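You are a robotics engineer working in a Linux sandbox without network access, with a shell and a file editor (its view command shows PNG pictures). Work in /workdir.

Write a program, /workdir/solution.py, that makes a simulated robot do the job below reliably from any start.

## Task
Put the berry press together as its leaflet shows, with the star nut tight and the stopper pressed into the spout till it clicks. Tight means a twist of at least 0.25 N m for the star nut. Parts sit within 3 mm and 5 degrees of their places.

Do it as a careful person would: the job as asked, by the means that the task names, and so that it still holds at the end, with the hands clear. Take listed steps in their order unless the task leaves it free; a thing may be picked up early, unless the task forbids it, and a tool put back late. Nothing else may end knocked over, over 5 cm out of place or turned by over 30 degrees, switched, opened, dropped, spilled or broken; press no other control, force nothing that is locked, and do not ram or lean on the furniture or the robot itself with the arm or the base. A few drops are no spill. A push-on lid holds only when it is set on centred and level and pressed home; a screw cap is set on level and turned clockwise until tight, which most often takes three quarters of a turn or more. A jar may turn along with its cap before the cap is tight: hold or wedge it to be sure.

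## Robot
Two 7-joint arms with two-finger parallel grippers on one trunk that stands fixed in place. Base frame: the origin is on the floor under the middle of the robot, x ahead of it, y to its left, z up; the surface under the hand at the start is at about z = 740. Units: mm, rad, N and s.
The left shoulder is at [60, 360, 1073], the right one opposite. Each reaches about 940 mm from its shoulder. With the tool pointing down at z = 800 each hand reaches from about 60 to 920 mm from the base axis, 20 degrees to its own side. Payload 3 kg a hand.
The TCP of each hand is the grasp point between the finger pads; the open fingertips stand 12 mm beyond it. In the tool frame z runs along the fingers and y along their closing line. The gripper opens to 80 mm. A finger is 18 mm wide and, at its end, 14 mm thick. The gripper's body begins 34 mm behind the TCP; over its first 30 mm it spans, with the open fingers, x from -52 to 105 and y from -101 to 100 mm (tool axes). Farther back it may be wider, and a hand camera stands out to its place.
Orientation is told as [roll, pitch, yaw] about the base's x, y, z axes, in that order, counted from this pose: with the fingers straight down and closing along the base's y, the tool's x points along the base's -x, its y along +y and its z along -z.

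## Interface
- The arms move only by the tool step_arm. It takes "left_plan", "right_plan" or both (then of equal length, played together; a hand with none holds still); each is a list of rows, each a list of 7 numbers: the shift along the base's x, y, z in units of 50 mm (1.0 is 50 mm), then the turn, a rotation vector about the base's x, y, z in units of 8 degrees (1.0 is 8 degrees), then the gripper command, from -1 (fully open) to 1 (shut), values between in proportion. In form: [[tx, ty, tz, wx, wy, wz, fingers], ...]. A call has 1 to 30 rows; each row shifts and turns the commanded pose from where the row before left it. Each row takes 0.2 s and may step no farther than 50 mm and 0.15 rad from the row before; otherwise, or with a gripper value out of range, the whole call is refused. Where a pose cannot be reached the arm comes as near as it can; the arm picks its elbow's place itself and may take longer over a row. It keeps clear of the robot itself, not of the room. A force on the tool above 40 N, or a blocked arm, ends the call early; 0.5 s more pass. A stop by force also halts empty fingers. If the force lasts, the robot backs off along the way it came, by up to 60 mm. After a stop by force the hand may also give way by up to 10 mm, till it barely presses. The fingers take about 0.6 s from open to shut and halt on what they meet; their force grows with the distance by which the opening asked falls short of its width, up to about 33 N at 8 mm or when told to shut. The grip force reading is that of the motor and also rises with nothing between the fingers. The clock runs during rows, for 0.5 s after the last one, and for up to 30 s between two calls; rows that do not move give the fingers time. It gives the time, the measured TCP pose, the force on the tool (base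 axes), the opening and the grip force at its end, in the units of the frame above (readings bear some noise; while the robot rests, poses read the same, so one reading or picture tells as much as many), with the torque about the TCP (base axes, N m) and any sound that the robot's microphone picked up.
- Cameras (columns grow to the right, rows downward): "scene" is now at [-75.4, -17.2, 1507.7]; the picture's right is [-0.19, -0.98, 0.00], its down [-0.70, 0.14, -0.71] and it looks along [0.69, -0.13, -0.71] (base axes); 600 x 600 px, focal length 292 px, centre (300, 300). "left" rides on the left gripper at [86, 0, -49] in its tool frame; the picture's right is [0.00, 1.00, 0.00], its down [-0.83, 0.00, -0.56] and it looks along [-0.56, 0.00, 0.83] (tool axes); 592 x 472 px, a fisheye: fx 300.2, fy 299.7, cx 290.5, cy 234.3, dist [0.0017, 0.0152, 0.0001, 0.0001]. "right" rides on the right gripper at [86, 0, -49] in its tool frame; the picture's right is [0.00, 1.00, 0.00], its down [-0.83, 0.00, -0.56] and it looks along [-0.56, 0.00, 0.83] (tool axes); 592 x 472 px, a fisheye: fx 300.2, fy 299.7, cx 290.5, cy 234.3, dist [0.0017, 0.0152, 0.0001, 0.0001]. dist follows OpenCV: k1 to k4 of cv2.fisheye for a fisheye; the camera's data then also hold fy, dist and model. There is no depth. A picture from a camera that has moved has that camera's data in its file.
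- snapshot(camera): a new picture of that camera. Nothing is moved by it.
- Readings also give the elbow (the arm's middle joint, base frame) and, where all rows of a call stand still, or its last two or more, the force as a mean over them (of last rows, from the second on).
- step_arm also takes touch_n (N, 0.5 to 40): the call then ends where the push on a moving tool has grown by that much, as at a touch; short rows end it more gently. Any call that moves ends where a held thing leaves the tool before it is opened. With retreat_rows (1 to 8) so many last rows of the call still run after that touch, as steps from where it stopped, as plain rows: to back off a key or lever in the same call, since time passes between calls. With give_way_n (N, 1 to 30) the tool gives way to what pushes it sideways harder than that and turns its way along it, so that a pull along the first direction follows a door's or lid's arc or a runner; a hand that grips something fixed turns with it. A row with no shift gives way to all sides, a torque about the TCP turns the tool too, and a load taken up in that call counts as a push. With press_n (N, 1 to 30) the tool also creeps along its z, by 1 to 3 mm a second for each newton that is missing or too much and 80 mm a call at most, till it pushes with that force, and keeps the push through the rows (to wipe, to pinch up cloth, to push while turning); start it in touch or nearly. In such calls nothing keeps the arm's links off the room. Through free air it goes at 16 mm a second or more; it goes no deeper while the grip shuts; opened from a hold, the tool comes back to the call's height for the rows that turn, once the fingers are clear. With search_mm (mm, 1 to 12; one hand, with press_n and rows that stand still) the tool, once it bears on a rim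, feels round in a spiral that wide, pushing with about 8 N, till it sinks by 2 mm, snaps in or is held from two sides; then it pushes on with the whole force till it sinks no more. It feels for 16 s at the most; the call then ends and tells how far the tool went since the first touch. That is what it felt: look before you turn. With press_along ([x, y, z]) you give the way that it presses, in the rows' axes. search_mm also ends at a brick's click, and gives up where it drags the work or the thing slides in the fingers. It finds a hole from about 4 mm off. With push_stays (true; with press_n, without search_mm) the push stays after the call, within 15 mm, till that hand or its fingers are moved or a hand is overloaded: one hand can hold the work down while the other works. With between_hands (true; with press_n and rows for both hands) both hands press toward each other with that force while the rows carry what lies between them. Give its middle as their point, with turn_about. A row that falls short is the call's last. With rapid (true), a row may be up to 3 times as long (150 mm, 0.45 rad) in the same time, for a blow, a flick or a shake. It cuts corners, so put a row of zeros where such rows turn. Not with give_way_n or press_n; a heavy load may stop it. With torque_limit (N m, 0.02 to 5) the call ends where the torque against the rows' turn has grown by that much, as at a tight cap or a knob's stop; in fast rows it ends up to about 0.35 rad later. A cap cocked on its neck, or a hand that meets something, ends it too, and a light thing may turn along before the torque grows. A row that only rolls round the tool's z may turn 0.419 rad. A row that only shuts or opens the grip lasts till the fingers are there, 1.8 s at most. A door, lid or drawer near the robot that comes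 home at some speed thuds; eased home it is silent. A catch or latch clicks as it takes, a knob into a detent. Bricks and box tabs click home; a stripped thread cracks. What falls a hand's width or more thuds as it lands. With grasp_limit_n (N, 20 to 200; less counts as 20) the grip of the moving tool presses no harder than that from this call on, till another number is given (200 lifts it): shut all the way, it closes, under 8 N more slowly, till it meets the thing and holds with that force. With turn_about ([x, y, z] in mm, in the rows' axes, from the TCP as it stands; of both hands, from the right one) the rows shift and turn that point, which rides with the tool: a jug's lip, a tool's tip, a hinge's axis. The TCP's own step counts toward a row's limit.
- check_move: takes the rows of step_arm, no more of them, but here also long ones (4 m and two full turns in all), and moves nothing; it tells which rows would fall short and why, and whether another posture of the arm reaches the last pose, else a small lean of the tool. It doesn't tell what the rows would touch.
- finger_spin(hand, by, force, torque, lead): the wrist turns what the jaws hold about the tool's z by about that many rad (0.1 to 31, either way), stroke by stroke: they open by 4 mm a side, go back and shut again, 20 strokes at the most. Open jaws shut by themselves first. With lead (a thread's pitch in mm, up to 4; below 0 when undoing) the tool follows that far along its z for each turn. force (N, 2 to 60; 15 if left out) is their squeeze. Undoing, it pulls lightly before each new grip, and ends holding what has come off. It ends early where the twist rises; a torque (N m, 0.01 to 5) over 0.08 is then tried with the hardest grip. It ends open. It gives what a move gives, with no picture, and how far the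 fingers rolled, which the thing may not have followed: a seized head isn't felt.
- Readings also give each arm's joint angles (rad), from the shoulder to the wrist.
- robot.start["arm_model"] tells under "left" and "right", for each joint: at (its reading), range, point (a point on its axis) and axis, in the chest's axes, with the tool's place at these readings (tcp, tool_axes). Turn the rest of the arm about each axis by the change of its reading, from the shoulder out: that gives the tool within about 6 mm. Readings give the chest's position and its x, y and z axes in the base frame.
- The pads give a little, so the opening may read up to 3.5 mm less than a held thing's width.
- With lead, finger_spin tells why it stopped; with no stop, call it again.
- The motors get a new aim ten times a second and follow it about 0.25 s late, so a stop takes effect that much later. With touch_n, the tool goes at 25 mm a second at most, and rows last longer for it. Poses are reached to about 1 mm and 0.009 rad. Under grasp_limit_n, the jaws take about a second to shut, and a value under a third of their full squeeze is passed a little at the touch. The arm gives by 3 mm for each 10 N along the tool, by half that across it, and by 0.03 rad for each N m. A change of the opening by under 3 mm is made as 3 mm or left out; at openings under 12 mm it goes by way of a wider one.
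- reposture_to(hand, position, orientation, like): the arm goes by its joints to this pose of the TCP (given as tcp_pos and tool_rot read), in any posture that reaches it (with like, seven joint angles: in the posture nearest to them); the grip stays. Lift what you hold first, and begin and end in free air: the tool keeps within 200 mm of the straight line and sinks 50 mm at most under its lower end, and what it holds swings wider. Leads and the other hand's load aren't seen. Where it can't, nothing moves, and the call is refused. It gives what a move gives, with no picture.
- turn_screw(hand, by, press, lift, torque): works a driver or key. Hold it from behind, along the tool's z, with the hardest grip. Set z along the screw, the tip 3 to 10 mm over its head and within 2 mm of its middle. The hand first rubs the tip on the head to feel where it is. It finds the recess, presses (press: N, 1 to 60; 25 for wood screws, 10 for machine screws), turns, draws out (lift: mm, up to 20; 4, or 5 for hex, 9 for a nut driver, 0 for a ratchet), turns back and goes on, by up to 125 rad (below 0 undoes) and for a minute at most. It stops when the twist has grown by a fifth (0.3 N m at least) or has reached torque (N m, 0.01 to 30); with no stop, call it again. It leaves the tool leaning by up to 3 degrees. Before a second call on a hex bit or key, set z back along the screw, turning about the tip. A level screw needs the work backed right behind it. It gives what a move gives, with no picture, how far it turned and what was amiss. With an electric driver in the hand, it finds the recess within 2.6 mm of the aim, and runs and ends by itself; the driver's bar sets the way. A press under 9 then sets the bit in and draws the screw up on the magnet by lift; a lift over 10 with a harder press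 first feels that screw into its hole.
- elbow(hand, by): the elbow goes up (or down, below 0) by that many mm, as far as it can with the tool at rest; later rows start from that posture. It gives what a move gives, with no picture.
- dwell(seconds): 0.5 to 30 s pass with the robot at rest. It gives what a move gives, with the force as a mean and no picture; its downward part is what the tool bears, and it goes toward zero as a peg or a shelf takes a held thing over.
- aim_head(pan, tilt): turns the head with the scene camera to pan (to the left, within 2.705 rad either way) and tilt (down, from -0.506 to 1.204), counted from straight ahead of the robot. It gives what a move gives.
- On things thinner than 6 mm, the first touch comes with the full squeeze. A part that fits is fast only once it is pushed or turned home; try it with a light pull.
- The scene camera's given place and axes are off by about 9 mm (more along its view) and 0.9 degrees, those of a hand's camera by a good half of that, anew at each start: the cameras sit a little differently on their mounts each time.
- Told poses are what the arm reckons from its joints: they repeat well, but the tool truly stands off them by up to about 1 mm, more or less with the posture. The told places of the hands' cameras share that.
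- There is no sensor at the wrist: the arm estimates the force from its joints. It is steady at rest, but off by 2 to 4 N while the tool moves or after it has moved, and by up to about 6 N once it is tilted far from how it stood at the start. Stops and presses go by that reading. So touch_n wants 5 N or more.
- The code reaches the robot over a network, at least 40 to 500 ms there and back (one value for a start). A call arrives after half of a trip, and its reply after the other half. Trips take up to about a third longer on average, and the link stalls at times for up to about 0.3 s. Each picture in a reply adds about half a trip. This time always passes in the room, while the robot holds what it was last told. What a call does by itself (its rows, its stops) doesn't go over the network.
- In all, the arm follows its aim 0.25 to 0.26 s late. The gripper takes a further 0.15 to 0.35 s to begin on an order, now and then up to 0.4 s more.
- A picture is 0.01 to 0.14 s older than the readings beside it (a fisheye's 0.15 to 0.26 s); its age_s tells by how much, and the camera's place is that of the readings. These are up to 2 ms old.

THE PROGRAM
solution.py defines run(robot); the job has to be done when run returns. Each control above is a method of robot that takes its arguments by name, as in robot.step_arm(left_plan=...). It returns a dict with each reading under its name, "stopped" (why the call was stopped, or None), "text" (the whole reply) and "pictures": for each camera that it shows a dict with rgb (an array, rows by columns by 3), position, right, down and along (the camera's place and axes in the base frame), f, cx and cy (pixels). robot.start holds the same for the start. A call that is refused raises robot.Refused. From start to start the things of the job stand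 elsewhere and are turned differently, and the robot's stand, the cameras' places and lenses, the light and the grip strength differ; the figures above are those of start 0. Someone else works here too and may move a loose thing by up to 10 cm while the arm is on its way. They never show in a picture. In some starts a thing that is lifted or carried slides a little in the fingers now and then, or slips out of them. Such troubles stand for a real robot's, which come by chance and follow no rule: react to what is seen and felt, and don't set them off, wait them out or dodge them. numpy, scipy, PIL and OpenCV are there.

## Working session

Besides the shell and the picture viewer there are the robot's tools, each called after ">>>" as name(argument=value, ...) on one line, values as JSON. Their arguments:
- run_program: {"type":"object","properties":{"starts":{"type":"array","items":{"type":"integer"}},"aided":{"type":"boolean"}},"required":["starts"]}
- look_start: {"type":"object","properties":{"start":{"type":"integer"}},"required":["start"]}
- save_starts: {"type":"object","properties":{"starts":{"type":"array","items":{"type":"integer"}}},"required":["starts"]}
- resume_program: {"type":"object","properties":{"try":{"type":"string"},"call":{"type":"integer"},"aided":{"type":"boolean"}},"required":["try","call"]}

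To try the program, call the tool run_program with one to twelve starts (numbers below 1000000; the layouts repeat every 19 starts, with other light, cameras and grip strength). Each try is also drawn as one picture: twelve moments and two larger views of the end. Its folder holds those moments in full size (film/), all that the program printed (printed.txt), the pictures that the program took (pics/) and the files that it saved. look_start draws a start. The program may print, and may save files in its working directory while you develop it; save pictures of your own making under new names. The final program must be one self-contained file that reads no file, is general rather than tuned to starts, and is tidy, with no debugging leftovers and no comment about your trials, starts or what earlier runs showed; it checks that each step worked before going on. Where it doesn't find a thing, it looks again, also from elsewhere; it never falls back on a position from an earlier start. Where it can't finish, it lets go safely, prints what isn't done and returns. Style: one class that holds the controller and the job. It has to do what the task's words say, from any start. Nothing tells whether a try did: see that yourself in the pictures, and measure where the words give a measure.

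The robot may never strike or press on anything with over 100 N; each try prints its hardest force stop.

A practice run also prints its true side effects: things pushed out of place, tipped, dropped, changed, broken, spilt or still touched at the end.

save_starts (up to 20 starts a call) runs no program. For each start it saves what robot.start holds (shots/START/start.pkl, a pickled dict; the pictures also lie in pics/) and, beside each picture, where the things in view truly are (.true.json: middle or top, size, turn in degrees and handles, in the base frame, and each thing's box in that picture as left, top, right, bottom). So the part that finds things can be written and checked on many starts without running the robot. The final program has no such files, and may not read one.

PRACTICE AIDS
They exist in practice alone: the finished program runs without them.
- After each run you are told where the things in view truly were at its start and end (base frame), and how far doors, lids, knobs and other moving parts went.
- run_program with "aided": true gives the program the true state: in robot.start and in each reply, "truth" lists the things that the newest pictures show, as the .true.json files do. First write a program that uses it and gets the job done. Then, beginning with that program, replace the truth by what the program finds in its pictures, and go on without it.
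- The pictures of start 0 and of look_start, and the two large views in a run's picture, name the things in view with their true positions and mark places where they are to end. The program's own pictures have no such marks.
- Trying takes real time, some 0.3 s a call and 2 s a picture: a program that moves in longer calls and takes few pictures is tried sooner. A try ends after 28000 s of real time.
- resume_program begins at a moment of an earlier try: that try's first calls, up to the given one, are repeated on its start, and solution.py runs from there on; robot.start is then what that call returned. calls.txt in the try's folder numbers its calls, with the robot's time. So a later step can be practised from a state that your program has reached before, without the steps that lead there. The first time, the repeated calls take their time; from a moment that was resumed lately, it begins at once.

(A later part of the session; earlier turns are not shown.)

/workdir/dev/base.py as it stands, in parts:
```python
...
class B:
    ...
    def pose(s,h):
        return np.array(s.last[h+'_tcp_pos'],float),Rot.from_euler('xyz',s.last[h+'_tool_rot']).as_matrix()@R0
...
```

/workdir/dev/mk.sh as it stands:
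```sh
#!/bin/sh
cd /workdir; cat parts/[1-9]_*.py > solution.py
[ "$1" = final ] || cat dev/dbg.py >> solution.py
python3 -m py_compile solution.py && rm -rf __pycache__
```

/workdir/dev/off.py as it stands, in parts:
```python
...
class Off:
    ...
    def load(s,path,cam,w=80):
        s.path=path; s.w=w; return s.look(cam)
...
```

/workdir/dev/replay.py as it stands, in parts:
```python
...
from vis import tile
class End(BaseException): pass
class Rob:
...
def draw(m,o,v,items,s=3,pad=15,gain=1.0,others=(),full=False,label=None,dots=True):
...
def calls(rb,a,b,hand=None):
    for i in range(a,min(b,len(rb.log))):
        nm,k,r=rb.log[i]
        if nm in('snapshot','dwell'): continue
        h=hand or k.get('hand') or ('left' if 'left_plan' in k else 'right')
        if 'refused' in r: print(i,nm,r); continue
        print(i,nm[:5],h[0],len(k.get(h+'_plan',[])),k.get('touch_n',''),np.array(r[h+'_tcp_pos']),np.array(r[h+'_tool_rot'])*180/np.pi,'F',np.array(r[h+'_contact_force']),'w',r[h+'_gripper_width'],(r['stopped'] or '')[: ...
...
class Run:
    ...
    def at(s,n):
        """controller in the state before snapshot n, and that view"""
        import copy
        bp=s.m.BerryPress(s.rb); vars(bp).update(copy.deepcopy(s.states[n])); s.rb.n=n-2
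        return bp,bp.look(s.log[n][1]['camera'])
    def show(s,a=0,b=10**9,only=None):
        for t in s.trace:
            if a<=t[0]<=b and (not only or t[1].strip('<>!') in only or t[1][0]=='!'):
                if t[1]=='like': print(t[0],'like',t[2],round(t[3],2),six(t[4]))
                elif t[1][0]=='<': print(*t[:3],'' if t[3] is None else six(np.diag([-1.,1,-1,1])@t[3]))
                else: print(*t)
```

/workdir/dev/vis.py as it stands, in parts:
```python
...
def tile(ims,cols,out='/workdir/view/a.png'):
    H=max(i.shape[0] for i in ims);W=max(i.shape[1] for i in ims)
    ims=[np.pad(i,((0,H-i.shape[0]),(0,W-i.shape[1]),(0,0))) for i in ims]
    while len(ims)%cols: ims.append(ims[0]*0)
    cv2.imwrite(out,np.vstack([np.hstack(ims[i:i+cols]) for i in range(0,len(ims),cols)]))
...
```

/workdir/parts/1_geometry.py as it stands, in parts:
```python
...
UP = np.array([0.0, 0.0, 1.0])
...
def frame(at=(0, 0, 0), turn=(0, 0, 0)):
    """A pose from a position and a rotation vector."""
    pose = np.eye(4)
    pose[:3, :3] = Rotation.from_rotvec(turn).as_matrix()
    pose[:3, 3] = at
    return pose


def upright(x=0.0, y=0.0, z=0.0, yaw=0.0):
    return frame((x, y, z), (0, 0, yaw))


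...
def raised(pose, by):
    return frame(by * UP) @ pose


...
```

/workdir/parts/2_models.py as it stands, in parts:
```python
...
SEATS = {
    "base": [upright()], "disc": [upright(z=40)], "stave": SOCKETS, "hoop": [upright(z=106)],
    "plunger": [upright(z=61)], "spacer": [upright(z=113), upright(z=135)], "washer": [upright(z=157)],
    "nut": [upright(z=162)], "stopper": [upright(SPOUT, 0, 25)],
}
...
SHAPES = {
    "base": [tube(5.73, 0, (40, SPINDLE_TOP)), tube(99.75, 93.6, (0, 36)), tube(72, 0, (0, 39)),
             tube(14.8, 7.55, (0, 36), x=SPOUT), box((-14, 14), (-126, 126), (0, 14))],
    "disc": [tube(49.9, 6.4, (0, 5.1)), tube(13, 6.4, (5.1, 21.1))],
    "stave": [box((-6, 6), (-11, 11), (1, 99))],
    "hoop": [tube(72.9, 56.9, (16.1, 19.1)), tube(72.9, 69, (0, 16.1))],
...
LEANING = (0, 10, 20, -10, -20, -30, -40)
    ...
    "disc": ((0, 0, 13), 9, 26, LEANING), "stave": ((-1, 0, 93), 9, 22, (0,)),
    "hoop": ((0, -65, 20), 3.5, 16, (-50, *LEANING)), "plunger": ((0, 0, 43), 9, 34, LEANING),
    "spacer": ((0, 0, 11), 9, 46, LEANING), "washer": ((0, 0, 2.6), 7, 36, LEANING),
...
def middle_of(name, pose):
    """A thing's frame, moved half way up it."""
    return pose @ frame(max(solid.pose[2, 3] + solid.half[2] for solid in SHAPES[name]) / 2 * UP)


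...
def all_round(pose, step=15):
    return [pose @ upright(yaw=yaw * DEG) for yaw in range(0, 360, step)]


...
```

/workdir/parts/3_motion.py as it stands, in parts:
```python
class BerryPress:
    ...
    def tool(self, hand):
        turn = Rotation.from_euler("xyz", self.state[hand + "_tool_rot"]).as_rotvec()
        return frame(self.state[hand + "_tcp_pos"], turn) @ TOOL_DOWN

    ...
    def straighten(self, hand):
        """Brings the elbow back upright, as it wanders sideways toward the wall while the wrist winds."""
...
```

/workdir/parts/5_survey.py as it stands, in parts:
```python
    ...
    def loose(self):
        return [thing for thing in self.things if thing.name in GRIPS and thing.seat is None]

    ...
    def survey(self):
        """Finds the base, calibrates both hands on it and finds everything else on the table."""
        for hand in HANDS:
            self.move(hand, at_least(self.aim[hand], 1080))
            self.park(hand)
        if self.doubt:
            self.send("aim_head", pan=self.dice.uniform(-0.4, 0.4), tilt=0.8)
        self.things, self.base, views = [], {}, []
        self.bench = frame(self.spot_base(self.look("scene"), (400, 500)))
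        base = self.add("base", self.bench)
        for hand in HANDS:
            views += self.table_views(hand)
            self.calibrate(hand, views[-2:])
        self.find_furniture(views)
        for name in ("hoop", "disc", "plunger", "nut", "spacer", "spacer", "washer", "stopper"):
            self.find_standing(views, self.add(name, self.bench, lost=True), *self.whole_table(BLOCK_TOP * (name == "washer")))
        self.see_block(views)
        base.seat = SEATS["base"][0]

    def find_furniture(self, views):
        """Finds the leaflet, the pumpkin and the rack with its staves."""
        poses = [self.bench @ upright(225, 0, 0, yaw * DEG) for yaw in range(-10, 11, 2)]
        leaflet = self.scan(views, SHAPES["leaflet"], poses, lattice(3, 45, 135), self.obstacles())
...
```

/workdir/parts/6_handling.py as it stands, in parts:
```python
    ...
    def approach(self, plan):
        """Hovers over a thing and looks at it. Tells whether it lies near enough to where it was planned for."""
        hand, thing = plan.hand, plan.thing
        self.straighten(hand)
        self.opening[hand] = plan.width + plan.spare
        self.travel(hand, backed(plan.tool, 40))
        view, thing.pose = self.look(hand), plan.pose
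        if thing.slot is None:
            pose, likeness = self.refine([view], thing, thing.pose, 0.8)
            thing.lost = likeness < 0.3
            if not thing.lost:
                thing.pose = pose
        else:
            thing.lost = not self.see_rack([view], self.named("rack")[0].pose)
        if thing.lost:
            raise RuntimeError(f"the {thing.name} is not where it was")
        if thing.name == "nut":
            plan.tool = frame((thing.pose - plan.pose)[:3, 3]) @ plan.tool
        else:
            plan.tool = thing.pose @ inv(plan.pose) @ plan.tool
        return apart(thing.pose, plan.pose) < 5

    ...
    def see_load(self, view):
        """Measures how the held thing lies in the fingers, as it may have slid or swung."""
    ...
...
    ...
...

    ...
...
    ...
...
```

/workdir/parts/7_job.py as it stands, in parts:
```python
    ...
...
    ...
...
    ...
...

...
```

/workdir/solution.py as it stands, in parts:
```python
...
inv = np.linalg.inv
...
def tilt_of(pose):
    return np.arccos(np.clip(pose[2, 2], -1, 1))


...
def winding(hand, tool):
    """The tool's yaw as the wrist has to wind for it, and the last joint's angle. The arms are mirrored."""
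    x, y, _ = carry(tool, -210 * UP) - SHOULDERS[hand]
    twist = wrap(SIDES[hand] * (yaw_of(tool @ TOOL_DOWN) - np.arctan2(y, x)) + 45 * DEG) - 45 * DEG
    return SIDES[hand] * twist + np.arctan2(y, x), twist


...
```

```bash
                 for pose, give in ((before, 0), (slid, 2))]
        kept, moved = (self.likeness([view], solids, pose, others=others)[0] for pose in poses)
        if max(kept, moved) < 0.18:
            raise RuntimeError(f"the {self.load.thing.name} has shifted in the fingers")
        self.load.pose = inv(view.tool) @ poses[bool(moved > kept + 0.08)]

    def take(self, name, mouths):
        """Picks up a part so that it can go into one of these mouths, first standing it up if need be."""
        for _ in range(6):
            things = [thing for thing in self.loose() if thing.name == name and not thing.lost]
            things.sort(key=lambda thing: apart(thing.pose, self.bench) + (thing.slot is not None) * (500 + 200 * self.whim()))
            plan = next(filter(None, (self.plan_grip(thing, mouths) for thing in things)), None)
            if not plan:
                for thing in things:
                    thing.lost = thing.slot is None
                break
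            if self.approach(plan):
                self.grasp(plan)
                if plan.direct:
                    return
                self.put_down()
        raise RuntimeError(f"no hand can get at the {name}")

    def release(self):
        opening = self.load.width + (5 if self.load.thing.name == "stave" else 18)
        thing = self.let_go()
        self.grip(self.hand, opening)
        return thing

    def tool_for(self, pose):
        """The tool pose that brings the held thing to this pose."""
        return pose @ inv(self.load.pose)

    def resting_place(self):
        """A pose for the held thing on a free part of the table, as nearly upright as the hand allows."""
        hand, name = self.hand, self.load.thing.name
        places = carry(self.bench, grid(range(-160, 200, 30), range(-480, 481, 30), 0).reshape(-1, 3))
        gaps = clearance(self.obstacles(), places + 3 * UP) - max(solid.half[0] for solid in SHAPES[name])
        cost = norm(places - self.aim[hand][:3, 3], axis=1) / 12 + norm(places - self.bench[:3, 3], axis=1) / 12
        cost += np.abs(norm(places - SHOULDERS[hand], axis=1) - 600) / 8 - np.minimum(gaps, 100)
        room = self.hand_room(self.load.width + 18, self.load.width, self.load.thing)
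        for lean in (0, 90) if name == "stave" else (0, 10, 20, 30, 40, 90, 100):
            rests = [frame(turn=side * lean * DEG * self.load.pose[1, :3]) for side in (1, -1)[:1 + bool(lean)]]
            rests = [raised(rest, -carry(rest, skin(SHAPES[name], 4))[:, 2].min()) for rest in rests]
            for place in places[np.argsort(cost + 10 * self.doubt * self.dice.random(len(cost)))[:20]]:
                tools = [raised(self.tool_for(turned @ rest), 1) for turned in all_round(frame(place), 30) for rest in rests]
                for tool in sorted(tools, key=lambda tool: abs(winding(hand, tool)[1])):
                    if tilt_of(tool @ TOOL_DOWN) < STEEPEST + 5 * DEG and in_reach(hand, tool) and room(tool) > 4:
                        if self.reaches(hand, tool):
                            return tool @ self.load.pose
        raise RuntimeError(f"there is no room to put the {name} down")

    def put_down(self):
        hand, pose = self.hand, self.resting_place()
        self.travel(hand, self.tool_for(raised(pose, 20)))
        self.see_load(self.look(hand))
        self.move(hand, self.tool_for(raised(pose, 8)), stride=6)
        self.feel(hand, self.tool_for(raised(pose, -1)), 6, 6)
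        thing = self.release()
        self.move(hand, backed(self.aim[hand], 40), stride=12)
        thing.pose = pose if tilt_of(pose) > 45 * DEG else upright(*pose[:2, 3], TABLE, yaw_of(pose))
        thing.lost = False

    # ------------------------------------------------------------------ fitting

    def best_of(self, tools):
        """The one of these tool poses at the press that has room and suits the arm best, or None."""
        hand, room = self.hand, self.gauge(self.moving(self.hand))
        tools = [(tool, room(tool)) for tool in tools if in_reach(hand, tool)]
        tools.sort(key=lambda pair: abs(winding(hand, pair[0])[1]) - pair[1] / 8 - self.camera_out(pair[0]) / 25)
        return next((tool for tool, gap in tools if gap > 1.5 and self.reaches(hand, tool)), None)

    def camera_out(self, tool):
        """How far the camera is from the spindle."""
        return norm((tool @ CAMERA - self.bench)[:2, 3])

    def best_mouth(self, mouths):
        tool = self.best_of([self.tool_for(raised(self.bench @ mouth, 5)) for mouth in mouths])
        return None if tool is None else raised(tool @ self.load.pose, -5)

    def steer(self, goal, tolerance):
        """Brings the held thing to a pose by sight. Returns how high over it the thing then is."""
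        hand, name = self.hand, self.load.thing.name
        for _ in range(5):
            view = self.look(hand)
            self.see_load(view)
            now = view.tool @ self.load.pose
            others = self.obstacles(*self.named("base")) + placed(now, SHAPES[name])
            seen = self.fit([view], SHAPES["base"], self.bench, (0.5, 0.5, 0, 0, 0, 0), (2, 1.5), others)
            aim = seen @ inv(self.bench) @ goal
            miss = aim[:3, 3] - now[:3, 3]
            if norm(turn_of(aim @ inv(now))) > 2 * DEG:
                tool = aim @ inv(now) @ self.aim[hand]
                if self.gauge(HAND)(tool) < 1:
                    raise RuntimeError(f"the {name} has swung in the fingers")
                self.move(hand, tool, stride=6)
            elif norm(miss[:2]) > tolerance or abs(miss[2]) > 3:
                self.move(hand, frame(miss) @ self.aim[hand], stride=6)
            else:
                return -miss[2]
        return 0.0

    def enter(self, mouth, depth, touch, hover=7):
        """Brings the held thing to a mouth and lowers it in, aiming anew and a little aside if it lands on the rim."""
        hand, name = self.hand, self.load.thing.name
        if mouth is None:
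            raise RuntimeError(f"the {hand} hand cannot get the {name} to its place")
        self.travel(hand, self.tool_for(raised(mouth, max(hover, 12))))
        for shift in (0, 0, -0.8, 0.8, 0.8j, -0.8j, -1.6, 1.6, 1.6j, -1.6j):
            height = hover + self.steer(mouth @ upright(shift.real, shift.imag, hover), 0.5)
            level = self.aim[hand][2, 3] - height
            if hover > 10:
                self.move(hand, raised(self.aim[hand], 8 - height), stride=12)
            down = raised(self.aim[hand], level - depth - self.aim[hand][2, 3])
            if self.feel(hand, down, 7, touch) or self.aim[hand][2, 3] < level - 3.5:
                return
            self.move(hand, at_least(self.aim[hand], level + hover), stride=12)
        raise RuntimeError(f"the {name} does not go into its place")

    def lower(self, seat):
        """Lowers the held thing toward its seat as far as the hand has room."""
        hand, room = self.hand, self.gauge(gripper(self.load.width))
        tool, lowest = self.aim[hand], self.tool_for(self.bench @ seat)[2, 3] + 1.5
        while tool[2, 3] > lowest and room(raised(tool, -1)) > 2.5:
            tool = raised(tool, -1)
        if tool is not self.aim[hand]:
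            self.feel(hand, tool, 15, 12)

    def confirm(self, thing, seat):
        """Checks by sight that a part sits in its seat, and is neither held up above it nor gone."""
        name, solids, others = thing.name, SHAPES[thing.name], self.obstacles(thing)
        poses = all_round(self.bench @ seat, 5)[:12 if name == "nut" else 1]
        for rise in (0, 40):
            if rise:
                self.move(self.hand, raised(self.aim[self.hand], rise), stride=15)
            views = [self.look(self.hand)]
            pose = self.scan(views, solids, poses, lattice(1, 1, 1, 8) + 5 * UP, others)
            pose = self.fit(views, solids, pose, (0.7, 0.7, 1, 1, 1, 0), (2, 1.5), others)
            if is_at(name, pose, self.bench @ seat) and self.likeness(views, solids, pose, others=others)[0] > 0.2:
                thing.pose, thing.seat, thing.lost = self.bench @ seat, seat, False
                return
        raise RuntimeError(f"the {name} does not sit in its place")
E
cat > parts/7_job.py <<'E'

    # ------------------------------------------------------------------ the job

    def slide_on(self, name):
        """Threads a part on the spindle, lowers it as far as the palm allows and lets it slide home."""
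        seat, mouths = self.free_seats(name)[0], all_round(upright(z=SPINDLE_TOP))
        self.take(name, mouths)
        self.enter(self.best_mouth(mouths), 8, 11)
        self.lower(seat)
        self.confirm(self.release(), seat)

    def set_stave(self):
        """Starts a stave in a socket and lets it down the last bit, as the fingers do not fit between staves.

        The sockets farthest from the rack come first, so that no stave is carried over the others.
        """
        seats = sorted(self.free_seats("stave"), key=lambda seat: -apart(self.bench @ seat, self.named("rack")[0].pose))
        self.take("stave", [mouth for seat in seats for mouth in all_round(raised(seat, 18), 180)])
        for seat in seats:
            mouth = self.best_mouth(all_round(raised(seat, 18), 180))
            if mouth is not None:
                break
        inside = mouth is not None and self.camera_out(self.tool_for(mouth)) < 60
        self.enter(mouth, 6.5, 9, 82 if inside else 7)
        stave = self.release()
        if inside:
            self.move(self.hand, raised(self.aim[self.hand], 80))
        self.confirm(stave, seat)

    def set_hoop(self):
        """Brings the hoop down over the staves with the hand leaning past the spindle."""
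        seat = SEATS["hoop"][0]
        mouths = all_round(raised(seat, 24))
        self.take("hoop", mouths)
        self.enter(self.best_mouth(mouths), 0, 8)
        self.lower(seat)
        self.confirm(self.release(), seat)

    def screw_nut(self):
        mouths = all_round(upright(z=SPINDLE_TOP))
        self.take("nut", mouths)
        hand, nut = self.hand, self.load.thing
        if norm((nut.pose - self.bench)[:2, 3]) > 4:
            self.enter(self.best_mouth(mouths), 8, 11)
            self.feel(hand, raised(self.aim[hand], -10), 5, 6)
        self.let_go()
        self.opening[hand] = 72
        for _ in range(8):
            self.send("finger_spin", hand=hand, by=31, force=20, torque=0.5, lead=1.75)
            self.follow(hand, self.tool(hand))
            if self.state["stopped"]:
                break
        if "twist" not in str(self.state["stopped"]):
            raise RuntimeError("the nut does not get tight")
        self.confirm(nut, SEATS["nut"][0])

    def press_stopper(self):
        """Stands the stopper in the spout and presses on its top, leaning out to clear the hoop."""
        seat = SEATS["stopper"][0]
        mouths = all_round(raised(seat, 11))
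        self.take("stopper", mouths)
        self.enter(self.best_mouth(mouths), 7, 7)
        hand, stopper = self.hand, self.release()
        self.move(hand, backed(self.aim[hand], 30), stride=10)
        self.grip(hand, 0)
        tips = self.best_of([self.bench @ turned @ tool_at((4.4, 0, 41), 0, 20 * DEG) for turned in all_round(seat)])
        if tips is None:
            raise RuntimeError("the fingers cannot get on top of the stopper")
        self.travel(hand, raised(tips, 12))
        self.feel(hand, raised(tips, -2), 5, 5)
        self.sounds = []
        for _ in range(16):
            if not self.play(hand, [raised(self.aim[hand], -1)]) or self.sounds:
                break
        self.move(hand, raised(tips, 15), stride=5)
        if not any("snap" in sound or "click" in sound for sound in self.sounds[-1:]):
            raise RuntimeError("the stopper did not click")
        self.opening[hand] = 50
        self.move(hand, raised(tips, 25), stride=5)
        self.confirm(stopper, seat)

    def empty_hand(self):
        """Sets down what is held, on the table or else on whatever is right below, and lifts the hand clear."""
        hand = self.hand
        if self.load:
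            try:
                self.grip(hand, 0)
                self.put_down()
            except self.troubles as trouble:
                print(trouble)
        if self.load:
            self.feel(hand, raised(self.aim[hand], TABLE - self.aim[hand][2, 3]), 15, 7)
            self.release()
        self.move(hand, raised(self.aim[hand], 30), stride=15)

    def recover(self):
        """Looks over the place of a trouble and finds again what has got away."""
        place = self.aim[self.hand][:3, 3]
        self.empty_hand()
        lost = [thing for thing in self.loose() if thing.lost]
        if not lost:
            self.look_over(place)
        for thing in lost:
            if thing.lost:
                self.look_over(thing.pose[:3, 3])
        for thing in self.loose():
            if thing.lost:
                self.search_table(thing)

    def undone(self):
        return [name for name in SEATS if self.free_seats(name)]

    def assemble(self):
        steps = {"base": self.survey, "stave": self.set_stave, "hoop": self.set_hoop,
                 "nut": self.screw_nut, "stopper": self.press_stopper}
        while self.undone() and self.doubt < TRIES:
            try:
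                if self.doubt and "base" not in self.undone():
                    self.recover()
                for name in self.undone()[:1]:
                    steps.get(name, partial(self.slide_on, name))()
                self.doubt = 0
            except self.troubles as trouble:
                print(f"Trouble: {trouble}.")
                self.doubt += 1
        for finish in (self.empty_hand, *(partial(self.park, hand) for hand in HANDS)):
            try:
                finish()
            except self.troubles as trouble:
                print(f"Trouble: {trouble}.")
        print("Not done: " + ", ".join(self.undone()) + "." if self.undone() else "The press is put together.")


def run(robot):
    BerryPress(robot).assemble()
E
python3 - <<'E'
p='/workdir/parts/1_geometry.py'; s=open(p).read()
s=s.replace("from functools import cache\n","from functools import cache, partial\nfrom itertools import product\n")
s=s.replace('HANDS = ("left", "right")\n','HANDS = ("left", "right")\nTRIES = 8\n')
open(p,'w').write(s)
p='/workdir/parts/2_models.py'; s=open(p).read()
s=s.replace("SPINDLE_TOP = 183.7\n","SPINDLE_TOP = 183.7\nBLOCK_TOP = 14.6\n").replace("(5.5, 14.6)","(5.5, BLOCK_TOP)")
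s=s.replace('''def all_round(''','''def is_at(name, pose, seat):
    return apart(middle_of(name, pose), middle_of(name, seat)) < 3.5 and tilt_of(pose) < 5 * DEG


def all_round(''')
open(p,'w').write(s)
p='/workdir/parts/3_motion.py'; s=open(p).read()
s=s.replace("        self.sounds = []\n","        self.troubles = (RuntimeError, ValueError, robot.Refused)\n        self.sounds = []\n",1)
open(p,'w').write(s)
p='/workdir/parts/5_survey.py'; s=open(p).read()
s=s.replace('''        solids, others = SHAPES[thing.name], self.obstacles(thing)
        best, barred = 0.14, self.obstacles(thing, *self.named("block"))
        for spot, tint in self.spots(views, thing.name, solids, centre, reach, 3, barred):''','''        best = 0.14
        for spot, tint in self.spots(views, thing.name, SHAPES[thing.name], centre, reach, 3, self.obstacles(thing)):''')
open(p,'w').write(s)
p='/workdir/dev/dbg.py'; s=open(p).read()
s=s.replace("'state', 'views')","'state', 'views', 'troubles')")
s=s.replace("room_for tool_for check_load'","tool_for check_load rows solids moving gauge whim tint_from_above evidence free_seats undone hand_room weigh_grip camera_out whole_table'")
s=s.replace("        s.trace.append((s.now(), '<' + name, simple(r), s.load and s.load.pose.copy())); return r","        s.trace.append((s.now(), '<' + name, dict(vars(r), thing=None) if name == 'plan_grip' and r else simple(r), s.load and s.load.pose.copy())); return r")
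open(p,'w').write(s)
E
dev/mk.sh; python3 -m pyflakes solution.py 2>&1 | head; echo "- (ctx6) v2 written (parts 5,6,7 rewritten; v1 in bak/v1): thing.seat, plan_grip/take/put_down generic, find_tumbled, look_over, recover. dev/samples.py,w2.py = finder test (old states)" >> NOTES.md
```

```text
python3.13: No module named pyflakes
```

```bash
cd /workdir; python3 - <<'E'
def sub(p,a,b):
    p='/workdir/parts/'+p; s=open(p).read(); assert a in s,(p,a); open(p,'w').write(s.replace(a,b))
sub('2_models.py','''    return pose @ frame(max(solid.pose[2, 3] + solid.half[2] for solid in SHAPES[name]) / 2 * UP)''',
'''    ends = [solid.pose[2, 3] + side * solid.half[2] for solid in SHAPES[name] for side in (1, -1)]
    return pose @ upright(z=(min(ends) + max(ends)) / 2)''')
sub('2_models.py','(-50, *LEANING)','(-50,)')
sub('6_handling.py','''        self.straighten(hand)
        self.opening[hand] = plan.width''','''        self.opening[hand] = plan.width''')
sub('7_job.py','''        mouths = all_round(raised(seat, 24))
        self.take("hoop", mouths)
        self.enter(self.best_mouth(mouths), 0, 8)
        self.lower(seat)
''','''        mouths = all_round(raised(seat, 16))
        self.take("hoop", mouths)
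        self.enter(self.best_mouth(mouths), 6.5, 8)
''')
sub('7_job.py','''        place = self.aim[self.hand][:3, 3]
        self.empty_hand()
        lost =''','''        lost =''')
sub('7_job.py','def recover(self):','def recover(self, place):')
sub('7_job.py','''                if self.doubt and "base" not in self.undone():
                    self.recover()
''','''                place = self.aim[self.hand][:3, 3]
                self.empty_hand()
                if self.doubt and "base" not in self.undone():
                    self.recover(place)
''')
sub('5_survey.py','''        base.seat = SEATS["base"][0]
''','''        base.seat = SEATS["base"][0]
        for thing in self.loose():
            if thing.lost:
                raise RuntimeError(f"the {thing.name} is not in sight")
''')
E
dev/mk.sh
```

```text
(no output)
```

>>> run_program(starts=[0,5])

```text
start 0: the program ran to its end; ended at 1300 s after 706 calls; force stops 0; side effects: none; picture: runs/025_start0/film.png
truly, at the start (base frame, mm): oak stave middle [639.0, 258.0, 796.0], turned -98.0 degrees; oak stave middle [633.0, 219.0, 796.0], turned -98.0 degrees; oak stave middle [627.0, 179.0, 796.0], turned -98.0 degrees; oak stave middle [622.0, 140.0, 796.0], turned -98.0 degrees; oak stave middle [681.0, 252.0, 796.0], turned -98.0 degrees; oak stave middle [675.0, 213.0, 796.0], turned -98.0 degrees; oak stave middle [669.0, 173.0, 796.0], turned -98.0 degrees; oak stave middle [663.0, 133.0, 796.0], turned -98.0 degrees; oak stave middle [722.0, 246.0, 796.0], turned -98.0 degrees; oak stave middle [716.0, 207.0, 796.0], turned -98.0 degrees; oak stave middle [710.0, 167.0, 796.0], turned -98.0 degrees; oak stave middle [705.0, 127.0, 796.0], turned -98.0 degrees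; drain disc middle [462.0, -237.0, 750.0], turned 135.0 degrees; beech plunger middle [441.0, -451.0, 766.0], turned 154.0 degrees; basket hoop middle [663.0, -254.0, 749.0], turned 119.0 degrees; walnut spacer middle [665.0, -433.0, 751.0], turned -83.0 degrees
truly, at the end (base frame, mm): oak stave middle [611.0, -31.0, 812.0], turned 120.0 degrees; oak stave middle [508.0, -30.0, 812.0], turned -120.0 degrees; oak stave middle [590.0, -112.0, 812.0], turned 30.0 degrees; oak stave middle [530.0, -112.0, 812.0], turned -30.0 degrees; oak stave middle [560.0, 0.0, 812.0], turned -180.0 degrees; oak stave middle [620.0, -60.0, 812.0], turned 90.0 degrees; oak stave middle [500.0, -60.0, 812.0], turned -90.0 degrees; oak stave middle [560.0, -121.0, 812.0], turned 180.0 degrees; oak stave middle [590.0, -8.0, 812.0], turned 151.0 degrees; oak stave middle [530.0, -8.0, 812.0], turned -150.0 degrees; oak stave middle [612.0, -90.0, 812.0], turned 60.0 degrees; oak stave middle [508.0, -90.0, 812.0], turned -60.0 degrees; drain disc middle [560.0, -59.0, 790.0], turned 150.0 degrees; beech plunger middle [560.0, -60.0, 827.0], turned -164.0 degrees; basket hoop middle [559.0, -60.0, 856.0], turned 162.0 degrees; walnut spacer middle [559.0, -59.0, 864.0], turned -40.0 degrees
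Trouble: the stopper does not go into its place.
The press is put together.

start 5: the program ran to its end; ended at 1043 s after 552 calls; force stops 0; side effects: none; picture: runs/025_start5/film.png
truly, at the start (base frame, mm): oak stave middle [529.0, 318.0, 796.0], turned -106.0 degrees; oak stave middle [518.0, 279.0, 796.0], turned -106.0 degrees; oak stave middle [507.0, 241.0, 796.0], turned -106.0 degrees; oak stave middle [497.0, 202.0, 796.0], turned -106.0 degrees; oak stave middle [569.0, 306.0, 796.0], turned -106.0 degrees; oak stave middle [559.0, 268.0, 796.0], turned -106.0 degrees; oak stave middle [548.0, 229.0, 796.0], turned -106.0 degrees; oak stave middle [537.0, 191.0, 796.0], turned -106.0 degrees; oak stave middle [610.0, 295.0, 796.0], turned -106.0 degrees; oak stave middle [599.0, 256.0, 796.0], turned -106.0 degrees; oak stave middle [588.0, 218.0, 796.0], turned -106.0 degrees; oak stave middle [577.0, 179.0, 796.0], turned -106.0 degrees; drain disc middle [257.0, 85.0, 750.0], turned 145.0 degrees; beech plunger middle [354.0, -391.0, 766.0], turned -4.0 degrees; basket hoop middle [647.0, -352.0, 749.0], turned -105.0 degrees; walnut spacer middle [408.0, -139.0, 751.0], turned 48.0 degrees
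truly, at the end (base frame, mm): oak stave middle [512.0, 70.0, 812.0], turned 120.0 degrees; oak stave middle [408.0, 70.0, 812.0], turned -120.0 degrees; oak stave middle [490.0, -13.0, 812.0], turned 30.0 degrees; oak stave middle [430.0, -12.0, 812.0], turned -30.0 degrees; oak stave middle [460.0, 100.0, 812.0], turned 180.0 degrees; oak stave middle [520.0, 40.0, 812.0], turned 90.0 degrees; oak stave middle [400.0, 40.0, 812.0], turned -90.0 degrees; oak stave middle [460.0, -20.0, 812.0], turned 180.0 degrees; oak stave middle [490.0, 92.0, 812.0], turned 150.0 degrees; oak stave middle [430.0, 92.0, 812.0], turned -150.0 degrees; oak stave middle [512.0, 10.0, 812.0], turned 60.0 degrees; oak stave middle [408.0, 10.0, 812.0], turned -60.0 degrees; drain disc middle [459.0, 40.0, 790.0], turned 146.0 degrees; beech plunger middle [459.0, 40.0, 827.0], turned 51.0 degrees; basket hoop middle [460.0, 39.0, 856.0], turned -46.0 degrees; walnut spacer middle [460.0, 41.0, 864.0], turned 64.0 degrees
The press is put together.
```

View /workdir/runs/025_start0/film.png

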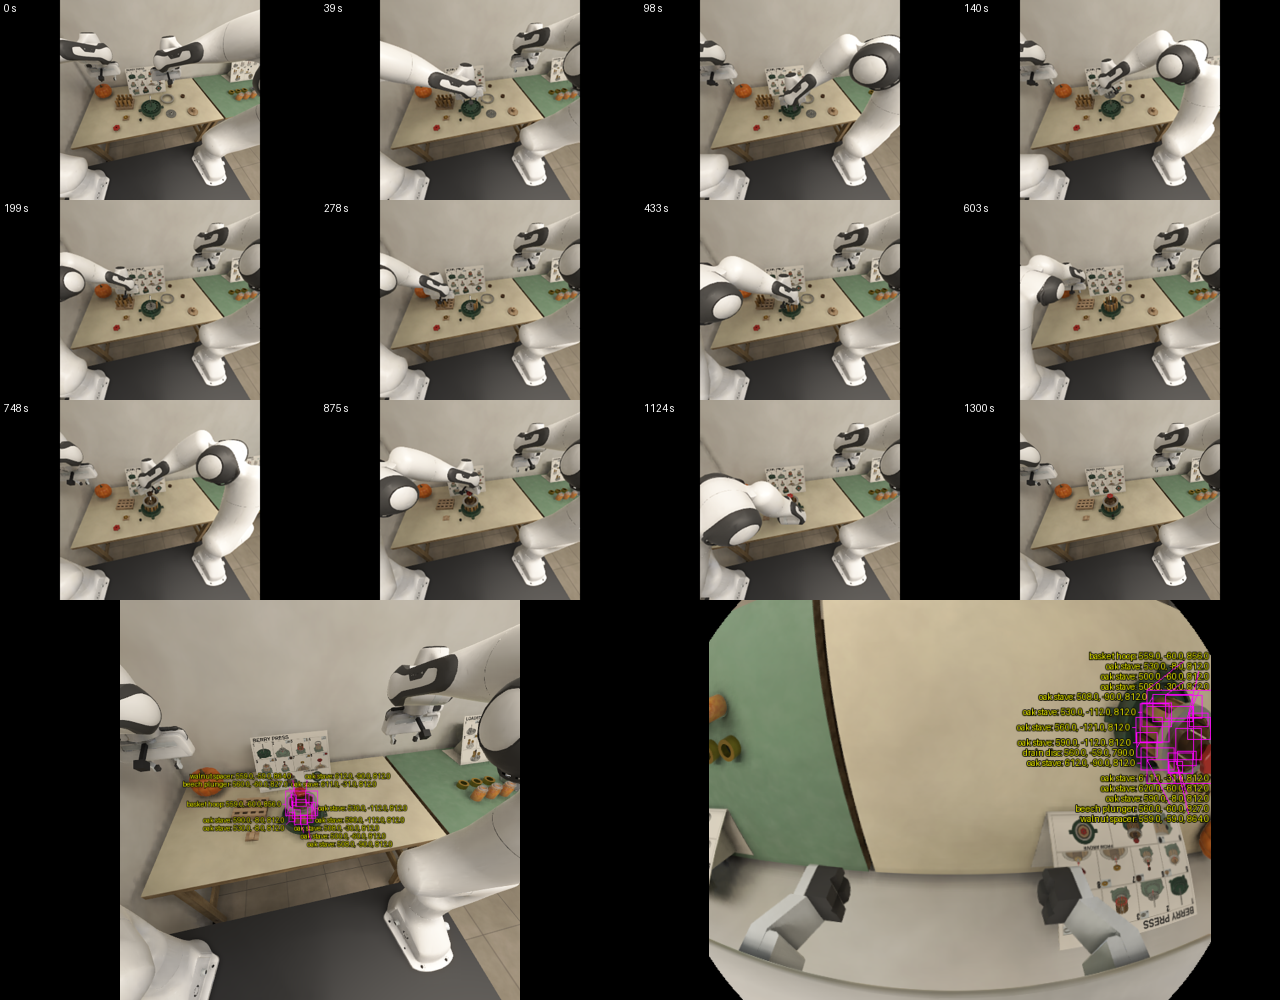

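```bash
cd /workdir; dev/mk.sh final; cp solution.py bak/final_v2a.py; dev/mk.sh; cd dev; cat > w3.py <<'E'
from replay import *
import sys
def summary(run):
    R=Run(run); m=R.m; out=[]
    for t in R.trace:
        if t[1]=='<plan_grip' and t[2]:
            p=t[2]; g=m.inv(p['pose'])@p['tool']@m.TOOL_DOWN
            out.append(f"\n{t[0]} {p['hand'][0]} w{p['width']}+{p['spare']} {'D' if p['direct'] else 'FETCH'} tilt{m.tilt_of(p['tool']@m.TOOL_DOWN)*57.3:.0f} tw{m.winding(p['hand'],p['tool'])[1]:.1f}")
        elif t[1]=='<plan_grip': out.append(f'\n{t[0]} noplan')
        elif t[1]=='>steer': out.append('s')
        elif t[1]=='>confirm': out.append(t[2][0])
        elif t[1]=='>straighten' and R.log[min(t[0]+2,len(R.log)-1)][0]=='reposture_to': out.append('REPOST')
        elif t[1] in('>put_down','>look_over','>search_table','>find_rack'): out.append(t[1])
        elif t[1] in ('!take','!enter','!confirm','!survey','!screw_nut','!press_stopper','!put_down','!recover'): out.append(f'{t[1]}@{t[0]} {t[2]}')
    print(run,' '.join(out))
    return R
if __name__=='__main__':
    for r in sys.argv[1:]: summary(r)
E
python3 w3.py 025_start0 025_start5
```

```text
025_start0 >find_rack 
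47 r w26+18 D tilt0 tw0.0 s disc 
80 l w22+4.5 D tilt0 tw0.2 s stave 
101 l w22+4.5 D tilt0 tw0.2 s stave 
127 l w22+4.5 D tilt0 tw0.2 s stave 
148 l w22+4.5 D tilt0 tw0.2 s stave 
180 l w22+4.5 D tilt0 tw0.1 REPOST s stave 
213 l w22+4.5 D tilt0 tw0.1 s stave 
235 l w22+4.5 D tilt0 tw0.1 s stave 
256 l w22+4.5 D tilt0 tw0.1 s stave 
287 l w22+4.5 D tilt0 tw0.1 s stave 
308 l w22+18 D tilt0 tw0.0 s stave 
339 l w22+18 D tilt0 tw0.0 s stave 
360 l w22+18 D tilt0 tw0.0 s stave 
382 r w16+18 D tilt50 tw0.3 s hoop 
403 r w34+18 D tilt0 tw0.0 s plunger 
435 r w46+18 D tilt0 tw0.1 s spacer 
457 r w46+18 D tilt20 tw-0.8 s spacer 
480 l w36+18 D tilt0 tw0.4 s washer 
502 l w52+18 D tilt0 tw0.1 s nut 
526 l w22+18 D tilt20 tw-0.1 REPOST s s s s s s s s s s !enter@631 the stopper does not go into its place !press_stopper@631 the stopper does not go into its place >put_down >look_over 
664 l w22+18 D tilt20 tw-1.0 s stopper REPOST
025_start5 REPOST >find_rack 
50 l w26+18 D tilt0 tw0.2 s disc 
75 l w22+4.5 D tilt0 tw0.1 s stave 
99 l w22+4.5 D tilt0 tw0.1 s stave 
125 l w22+4.5 D tilt0 tw0.1 s stave 
146 l w22+4.5 D tilt0 tw-0.0 s stave 
168 l w22+4.5 D tilt0 tw-0.0 s stave 
190 l w22+4.5 D tilt0 tw-0.0 s stave 
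212 l w22+4.5 D tilt0 tw-0.1 s stave 
236 l w22+4.5 D tilt0 tw-0.1 s stave 
267 l w22+4.5 D tilt0 tw-0.1 s stave 
288 l w22+18 D tilt0 tw-0.2 s stave 
309 l w22+18 D tilt0 tw-0.2 s stave 
333 l w22+18 D tilt0 tw-0.2 s stave 
355 r w16+18 D tilt50 tw0.1 s hoop 
382 r w34+18 D tilt10 tw0.1 s plunger 
404 r w46+18 D tilt0 tw0.0 s spacer 
426 r w46+18 D tilt0 tw0.1 s spacer 
449 l w36+18 D tilt0 tw0.6 s washer 
471 l w52+18 FETCH tilt10 tw-0.1 >put_down 
488 l w52+18 D tilt0 tw-0.1 s nut 
513 r w22+18 D tilt20 tw-0.1 s stopper
```

```bash
cd /workdir/dev; cat > w4.py <<'E'
from replay import *
R=Run('025_start0'); m=R.m
calls(R.rb,526,575); R.show(526,575,['see_load','grasp'])
print('...'); calls(R.rb,664,707); R.show(664,707,['see_load','grasp'])
ims=[]
for n in [n for n in sorted(R.states) if 530<n<560 or 668<n]:
    bp,v=R.at(n); it=[(m.SHAPES['base'],bp.bench)]
    if bp.load:
        bp.see_load(v); it=[(m.SHAPES['stopper'],v.tool@bp.load.pose)]
    else: it=[(m.SHAPES['stopper'],bp.bench@m.SEATS['stopper'][0])]
    ims.append(draw(m,bp,v,it,s=300,pad=40,gain=2.2,label=n))
tile(ims[:10],5)
E
python3 w4.py
```

```text
Traceback (most recent call last):
  File "/workdir/dev/w4.py", line 3, in <module>
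    calls(R.rb,526,575); R.show(526,575,['see_load','grasp'])
    ~~~~~^^^^^^^^^^^^^^
  File "/workdir/dev/replay.py", line 60, in calls
    print(i,nm[:5],h[0],len(k.get(h+'_plan',[])),k.get('touch_n',''),np.array(r[h+'_tcp_pos']),np.array(r[h+'_tool_rot'])*180/np.pi,'F',np.array(r[h+'_contact_force']),'w',r[h+'_gripper_width'],(r['stopped'] or '')[:30],[t for t in r['text'].splitlines() if t.startswith('heard')] or '')
                                                                              ~^^^^^^^^^^^^^^
KeyError: 'left_tcp_pos'
```

View /workdir/view/a.png

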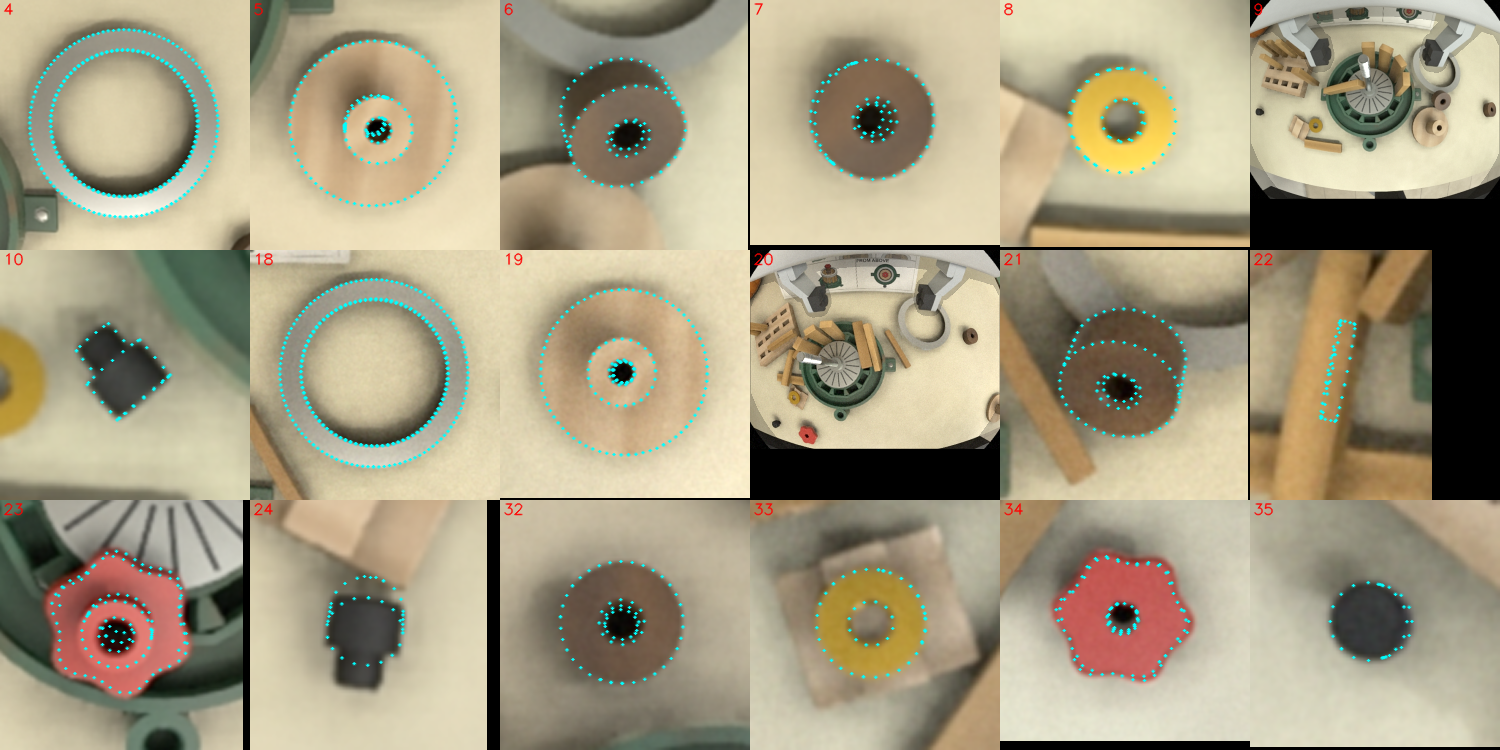

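```bash
cd /workdir/dev; sed -i "s/if nm in('snapshot','dwell'): continue/if nm in('snapshot','dwell','check_move'): continue/" replay.py; sed -i "s#^class End(BaseException): pass#if os.path.exists('/workdir/view/a.png') and not os.environ.get('O'): os.remove('/workdir/view/a.png')\nclass End(BaseException): pass#" replay.py; python3 w4.py
```

```text
527 step_ l 3  [ 559.7  -60.2 1030.1] [  0.    0.  166.9] F [ 0.1 -1.  -2.7] w 39.5  
528 repos l 0  [ 559.1  -60.6 1030.3] [  0.     0.   166.79] F [ 0.4  0.3 -1.8] w 39.5  
529 step_ l 24  [432.   65.9 802.5] [  0.11 -19.88 -44.98] F [ 0.6  0.5 -1.9] w 39.5  
532 step_ l 3  [435.   61.6 787.3] [ -0.29 -20.11 -44.81] F [-0.4 -0.2 -1.4] w 39.5  
533 step_ l 11 8 [440.6  56.4 764.4] [ -0.4  -20.11 -44.81] F [-1.5 -0.2  0.8] w 39.5  
534 step_ l 1  [440.6  56.4 764.5] [ -0.29 -20.11 -44.86] F [-1.7 -0.1  0.6] w 19.8  
538 step_ l 8  [443.6 -58.1 812.3] [ -0.17 -20.23 -30.19] F [-0.6 -1.1  1.5] w 20.5  
541 step_ l 3  [447.3 -60.2 806.3] [ -0.17 -20.23 -30.19] F [-1.  -0.3 -0.1] w 20.8  
544 step_ l 10 7 [447.4 -60.5 800.5] [ -0.17 -20.23 -30.19] F [-1.   0.2 -0.2] w 20.8 stopped in row 8 (left hand):  
545 step_ l 2  [447.2 -60.6 806.3] [ -0.17 -20.23 -30.19] F [-0.3 -0.6 -1.4] w 20.8  
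548 step_ l 2  [447.5 -59.6 806.3] [ -0.17 -20.23 -30.19] F [-0.8 -1.2 -0.9] w 20.8  
551 step_ l 10 7 [447.5 -59.6 800.6] [ -0.17 -20.23 -30.19] F [-1.1 -0.1  0.5] w 20.8 stopped in row 8 (left hand):  
552 step_ l 2  [447.5 -59.7 806.6] [ -0.17 -20.23 -30.19] F [-0.5 -0.1 -2.7] w 20.8  
555 step_ l 2  [447.4 -60.7 806.3] [ -0.17 -20.23 -30.19] F [-0.9  0.4 -2.5] w 20.8  
558 step_ l 2  [446.3 -60.3 806.5] [ -0.17 -20.23 -30.19] F [-0.4  0.2 -2. ] w 20.8  
561 step_ l 2  [447.9 -60.3 805.7] [ -0.17 -20.23 -30.19] F [-1.3 -0.2 -1.5] w 20.8  
564 step_ l 2  [447.6 -60.6 806.4] [ -0.17 -20.23 -30.19] F [-1.7  0.  -1.4] w 20.8  
567 step_ l 2  [447.7 -60.6 806.5] [ -0.17 -20.23 -30.19] F [-1.3 -0.2 -0.7] w 20.8  
568 step_ l 10 7 [447.3 -60.4 800.5] [ -0.17 -20.23 -30.19] F [-1.7 -0.5 -0.4] w 20.8 stopped in row 8 (left hand):  
569 step_ l 2  [447.5 -60.4 806.2] [ -0.17 -20.23 -30.19] F [-1.9 -1.  -2.1] w 20.8  
572 step_ l 2  [448.7 -60.6 806.1] [ -0.17 -20.23 -30.19] F [-1.7 -1.3 -2.1] w 20.8  
531 >grasp [None]
536 <grasp None [ -5.71   0.44 -24.06   8.11  18.91  44.49]
540 >see_load [None]
540 <see_load None [ -8.9    0.53 -21.51   8.51  20.37  44.38]
543 >see_load [None]
543 <see_load None [ -8.93   0.49 -21.52   8.38  20.43  44.35]
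547 >see_load [None]
547 <see_load None [ -9.01   0.47 -21.48   8.3   20.7   44.31]
550 >see_load [None]
550 <see_load None [ -8.95   0.48 -21.5    8.19  20.61  44.3 ]
554 >see_load [None]
554 <see_load None [ -8.98   0.51 -21.49   8.26  20.7   44.3 ]
557 >see_load [None]
557 <see_load None [ -9.03   0.49 -21.47   8.3   20.79  44.3 ]
560 >see_load [None]
560 <see_load None [ -8.99   0.51 -21.47   8.38  20.76  44.31]
563 >see_load [None]
563 <see_load None [ -8.93   0.51 -21.48   8.4   20.64  44.33]
566 >see_load [None]
566 <see_load None [ -9.     0.51 -21.46   8.4   20.79  44.31]
571 >see_load [None]
571 <see_load None [ -9.01   0.51 -21.46   8.41  20.83  44.31]
574 >see_load [None]
574 <see_load None [ -9.01   0.51 -21.45   8.43  20.85  44.31]
...
665 step_ l 17  [399.5  74.8 801.8] [ -0.06 -19.71 -89.78] F [-1.6  0.  -0.6] w 40.8  
668 step_ l 3  [401.9  67.3 787. ] [  0.29 -19.82 -89.9 ] F [-1.5  0.7  0.7] w 40.8  
669 step_ l 11 8 [402.2  59.4 764.1] [  0.29 -19.82 -89.9 ] F [-0.2  0.6  0.1] w 40.8  
670 step_ l 1  [402.2  59.5 764.2] [  0.29 -19.82 -89.9 ] F [-0.2  0.3  0.1] w 20.0  
674 step_ l 12  [443.9 -58.1 811.3] [  0.4  -20.   -30.31] F [-0.1 -1.   0.5] w 20.5  
677 step_ l 4  [445.1 -59.  806.8] [  0.11 -17.7  -30.08] F [0.2 0.2 0.9] w 20.8  
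680 step_ l 2  [445.2 -59.  806.8] [  0.11 -17.7  -30.08] F [0.2 0.3 0.8] w 20.8  
683 step_ l 2  [445.  -57.9 806.8] [  0.11 -17.7  -30.08] F [ 0.4 -0.3  0.8] w 20.8  
686 step_ l 11 7 [444.7 -58.6 793.6] [ -0.11 -17.82 -30.08] F [ 0.3 -2.6  1.7] w 20.8  
687 step_ l 1  [444.9 -57.7 792.2] [  0.4  -17.59 -30.19] F [ 0.6 -0.3  0.1] w 37.7  
688 step_ l 4  [436.5 -53.6 820.5] [  0.4  -17.59 -30.19] F [-0.4 -0.5 -3.1] w 37.7  
689 step_ l 1  [436.6 -53.6 820.5] [  0.4  -17.59 -30.19] F [-0.5 -0.3 -3.2] w 0.0  
691 step_ l 4  [449.5 -61.4 817.2] [  0.17 -19.77 -30.19] F [-1.3  0.6 -0.5] w 0.0  
692 step_ l 14 5 [450.1 -61.6 806.6] [  0.17 -19.77 -30.19] F [-0.1 -1.8  0.9] w 0.0 stopped in row 14 (left hand): 
693 step_ l 1  [450.1 -61.7 806.5] [  0.11 -19.88 -30.19] F [ 0.  -2.   2.9] w 0.0  
694 step_ l 1  [450.3 -61.8 806.5] [  0.11 -19.88 -30.08] F [ 0.1 -1.5  5. ] w 0.0  
695 step_ l 1  [450.4 -62.  806.4] [  0.11 -19.88 -30.08] F [-0.7 -0.8  7. ] w 0.0  
696 step_ l 1  [450.1 -62.1 806.4] [  0.11 -20.   -30.08] F [ 0.  -0.9  8.8] w 0.0  
697 step_ l 1  [450.4 -62.4 806.4] [  0.11 -20.   -30.08] F [-1.1  0.  10.9] w 0.0  
698 step_ l 1  [450.  -62.1 805.4] [  0.   -20.   -30.08] F [-1.2 -0.3 11.4] w 0.0  ['heard: snap']
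699 step_ l 6  [449.  -62.2 821.5] [  0.11 -19.77 -30.19] F [-1.   0.8 -3.3] w 0.0  
700 step_ l 3  [449.1 -62.1 831.1] [ -0.29 -20.   -29.97] F [ 0.   0.8 -3.1] w 50.4  
703 step_ l 3  [448.7 -62.1 861.1] [ -0.29 -20.   -29.97] F [ 0.1 -0.7 -3.6] w 50.4  
704 step_ l 6  [ 448.7  -62.4 1029.8] [ -0.29 -19.88 -30.02] F [-0.3 -2.1 -1.9] w 50.4  
705 repos l 0  [ 448.6  -62.8 1029.8] [ -0.4  -19.71 -29.79] F [-0.7  0.3 -2.6] w 50.4  
706 step_ l 14  [ 540.1  360.4 1130.5] [-0.11  0.   -0.11] F [-0.9 -0.4 -1. ] w 50.4  
667 >grasp [None]
672 <grasp None [ -5.84   0.32 -23.21  15.26  15.72  89.08]
676 >see_load [None]
676 <see_load None [ -4.98   0.37 -23.41  13.48  14.11  89.26]
679 >see_load [None]
679 <see_load None [ -4.91   0.21 -23.41  13.44  14.19  89.24]
682 >see_load [None]
682 <see_load None [ -4.93   0.16 -23.42  13.38  14.13  89.25]
685 >see_load [None]
685 <see_load None [ -4.96   0.14 -23.4   13.49  14.23  89.24]
```

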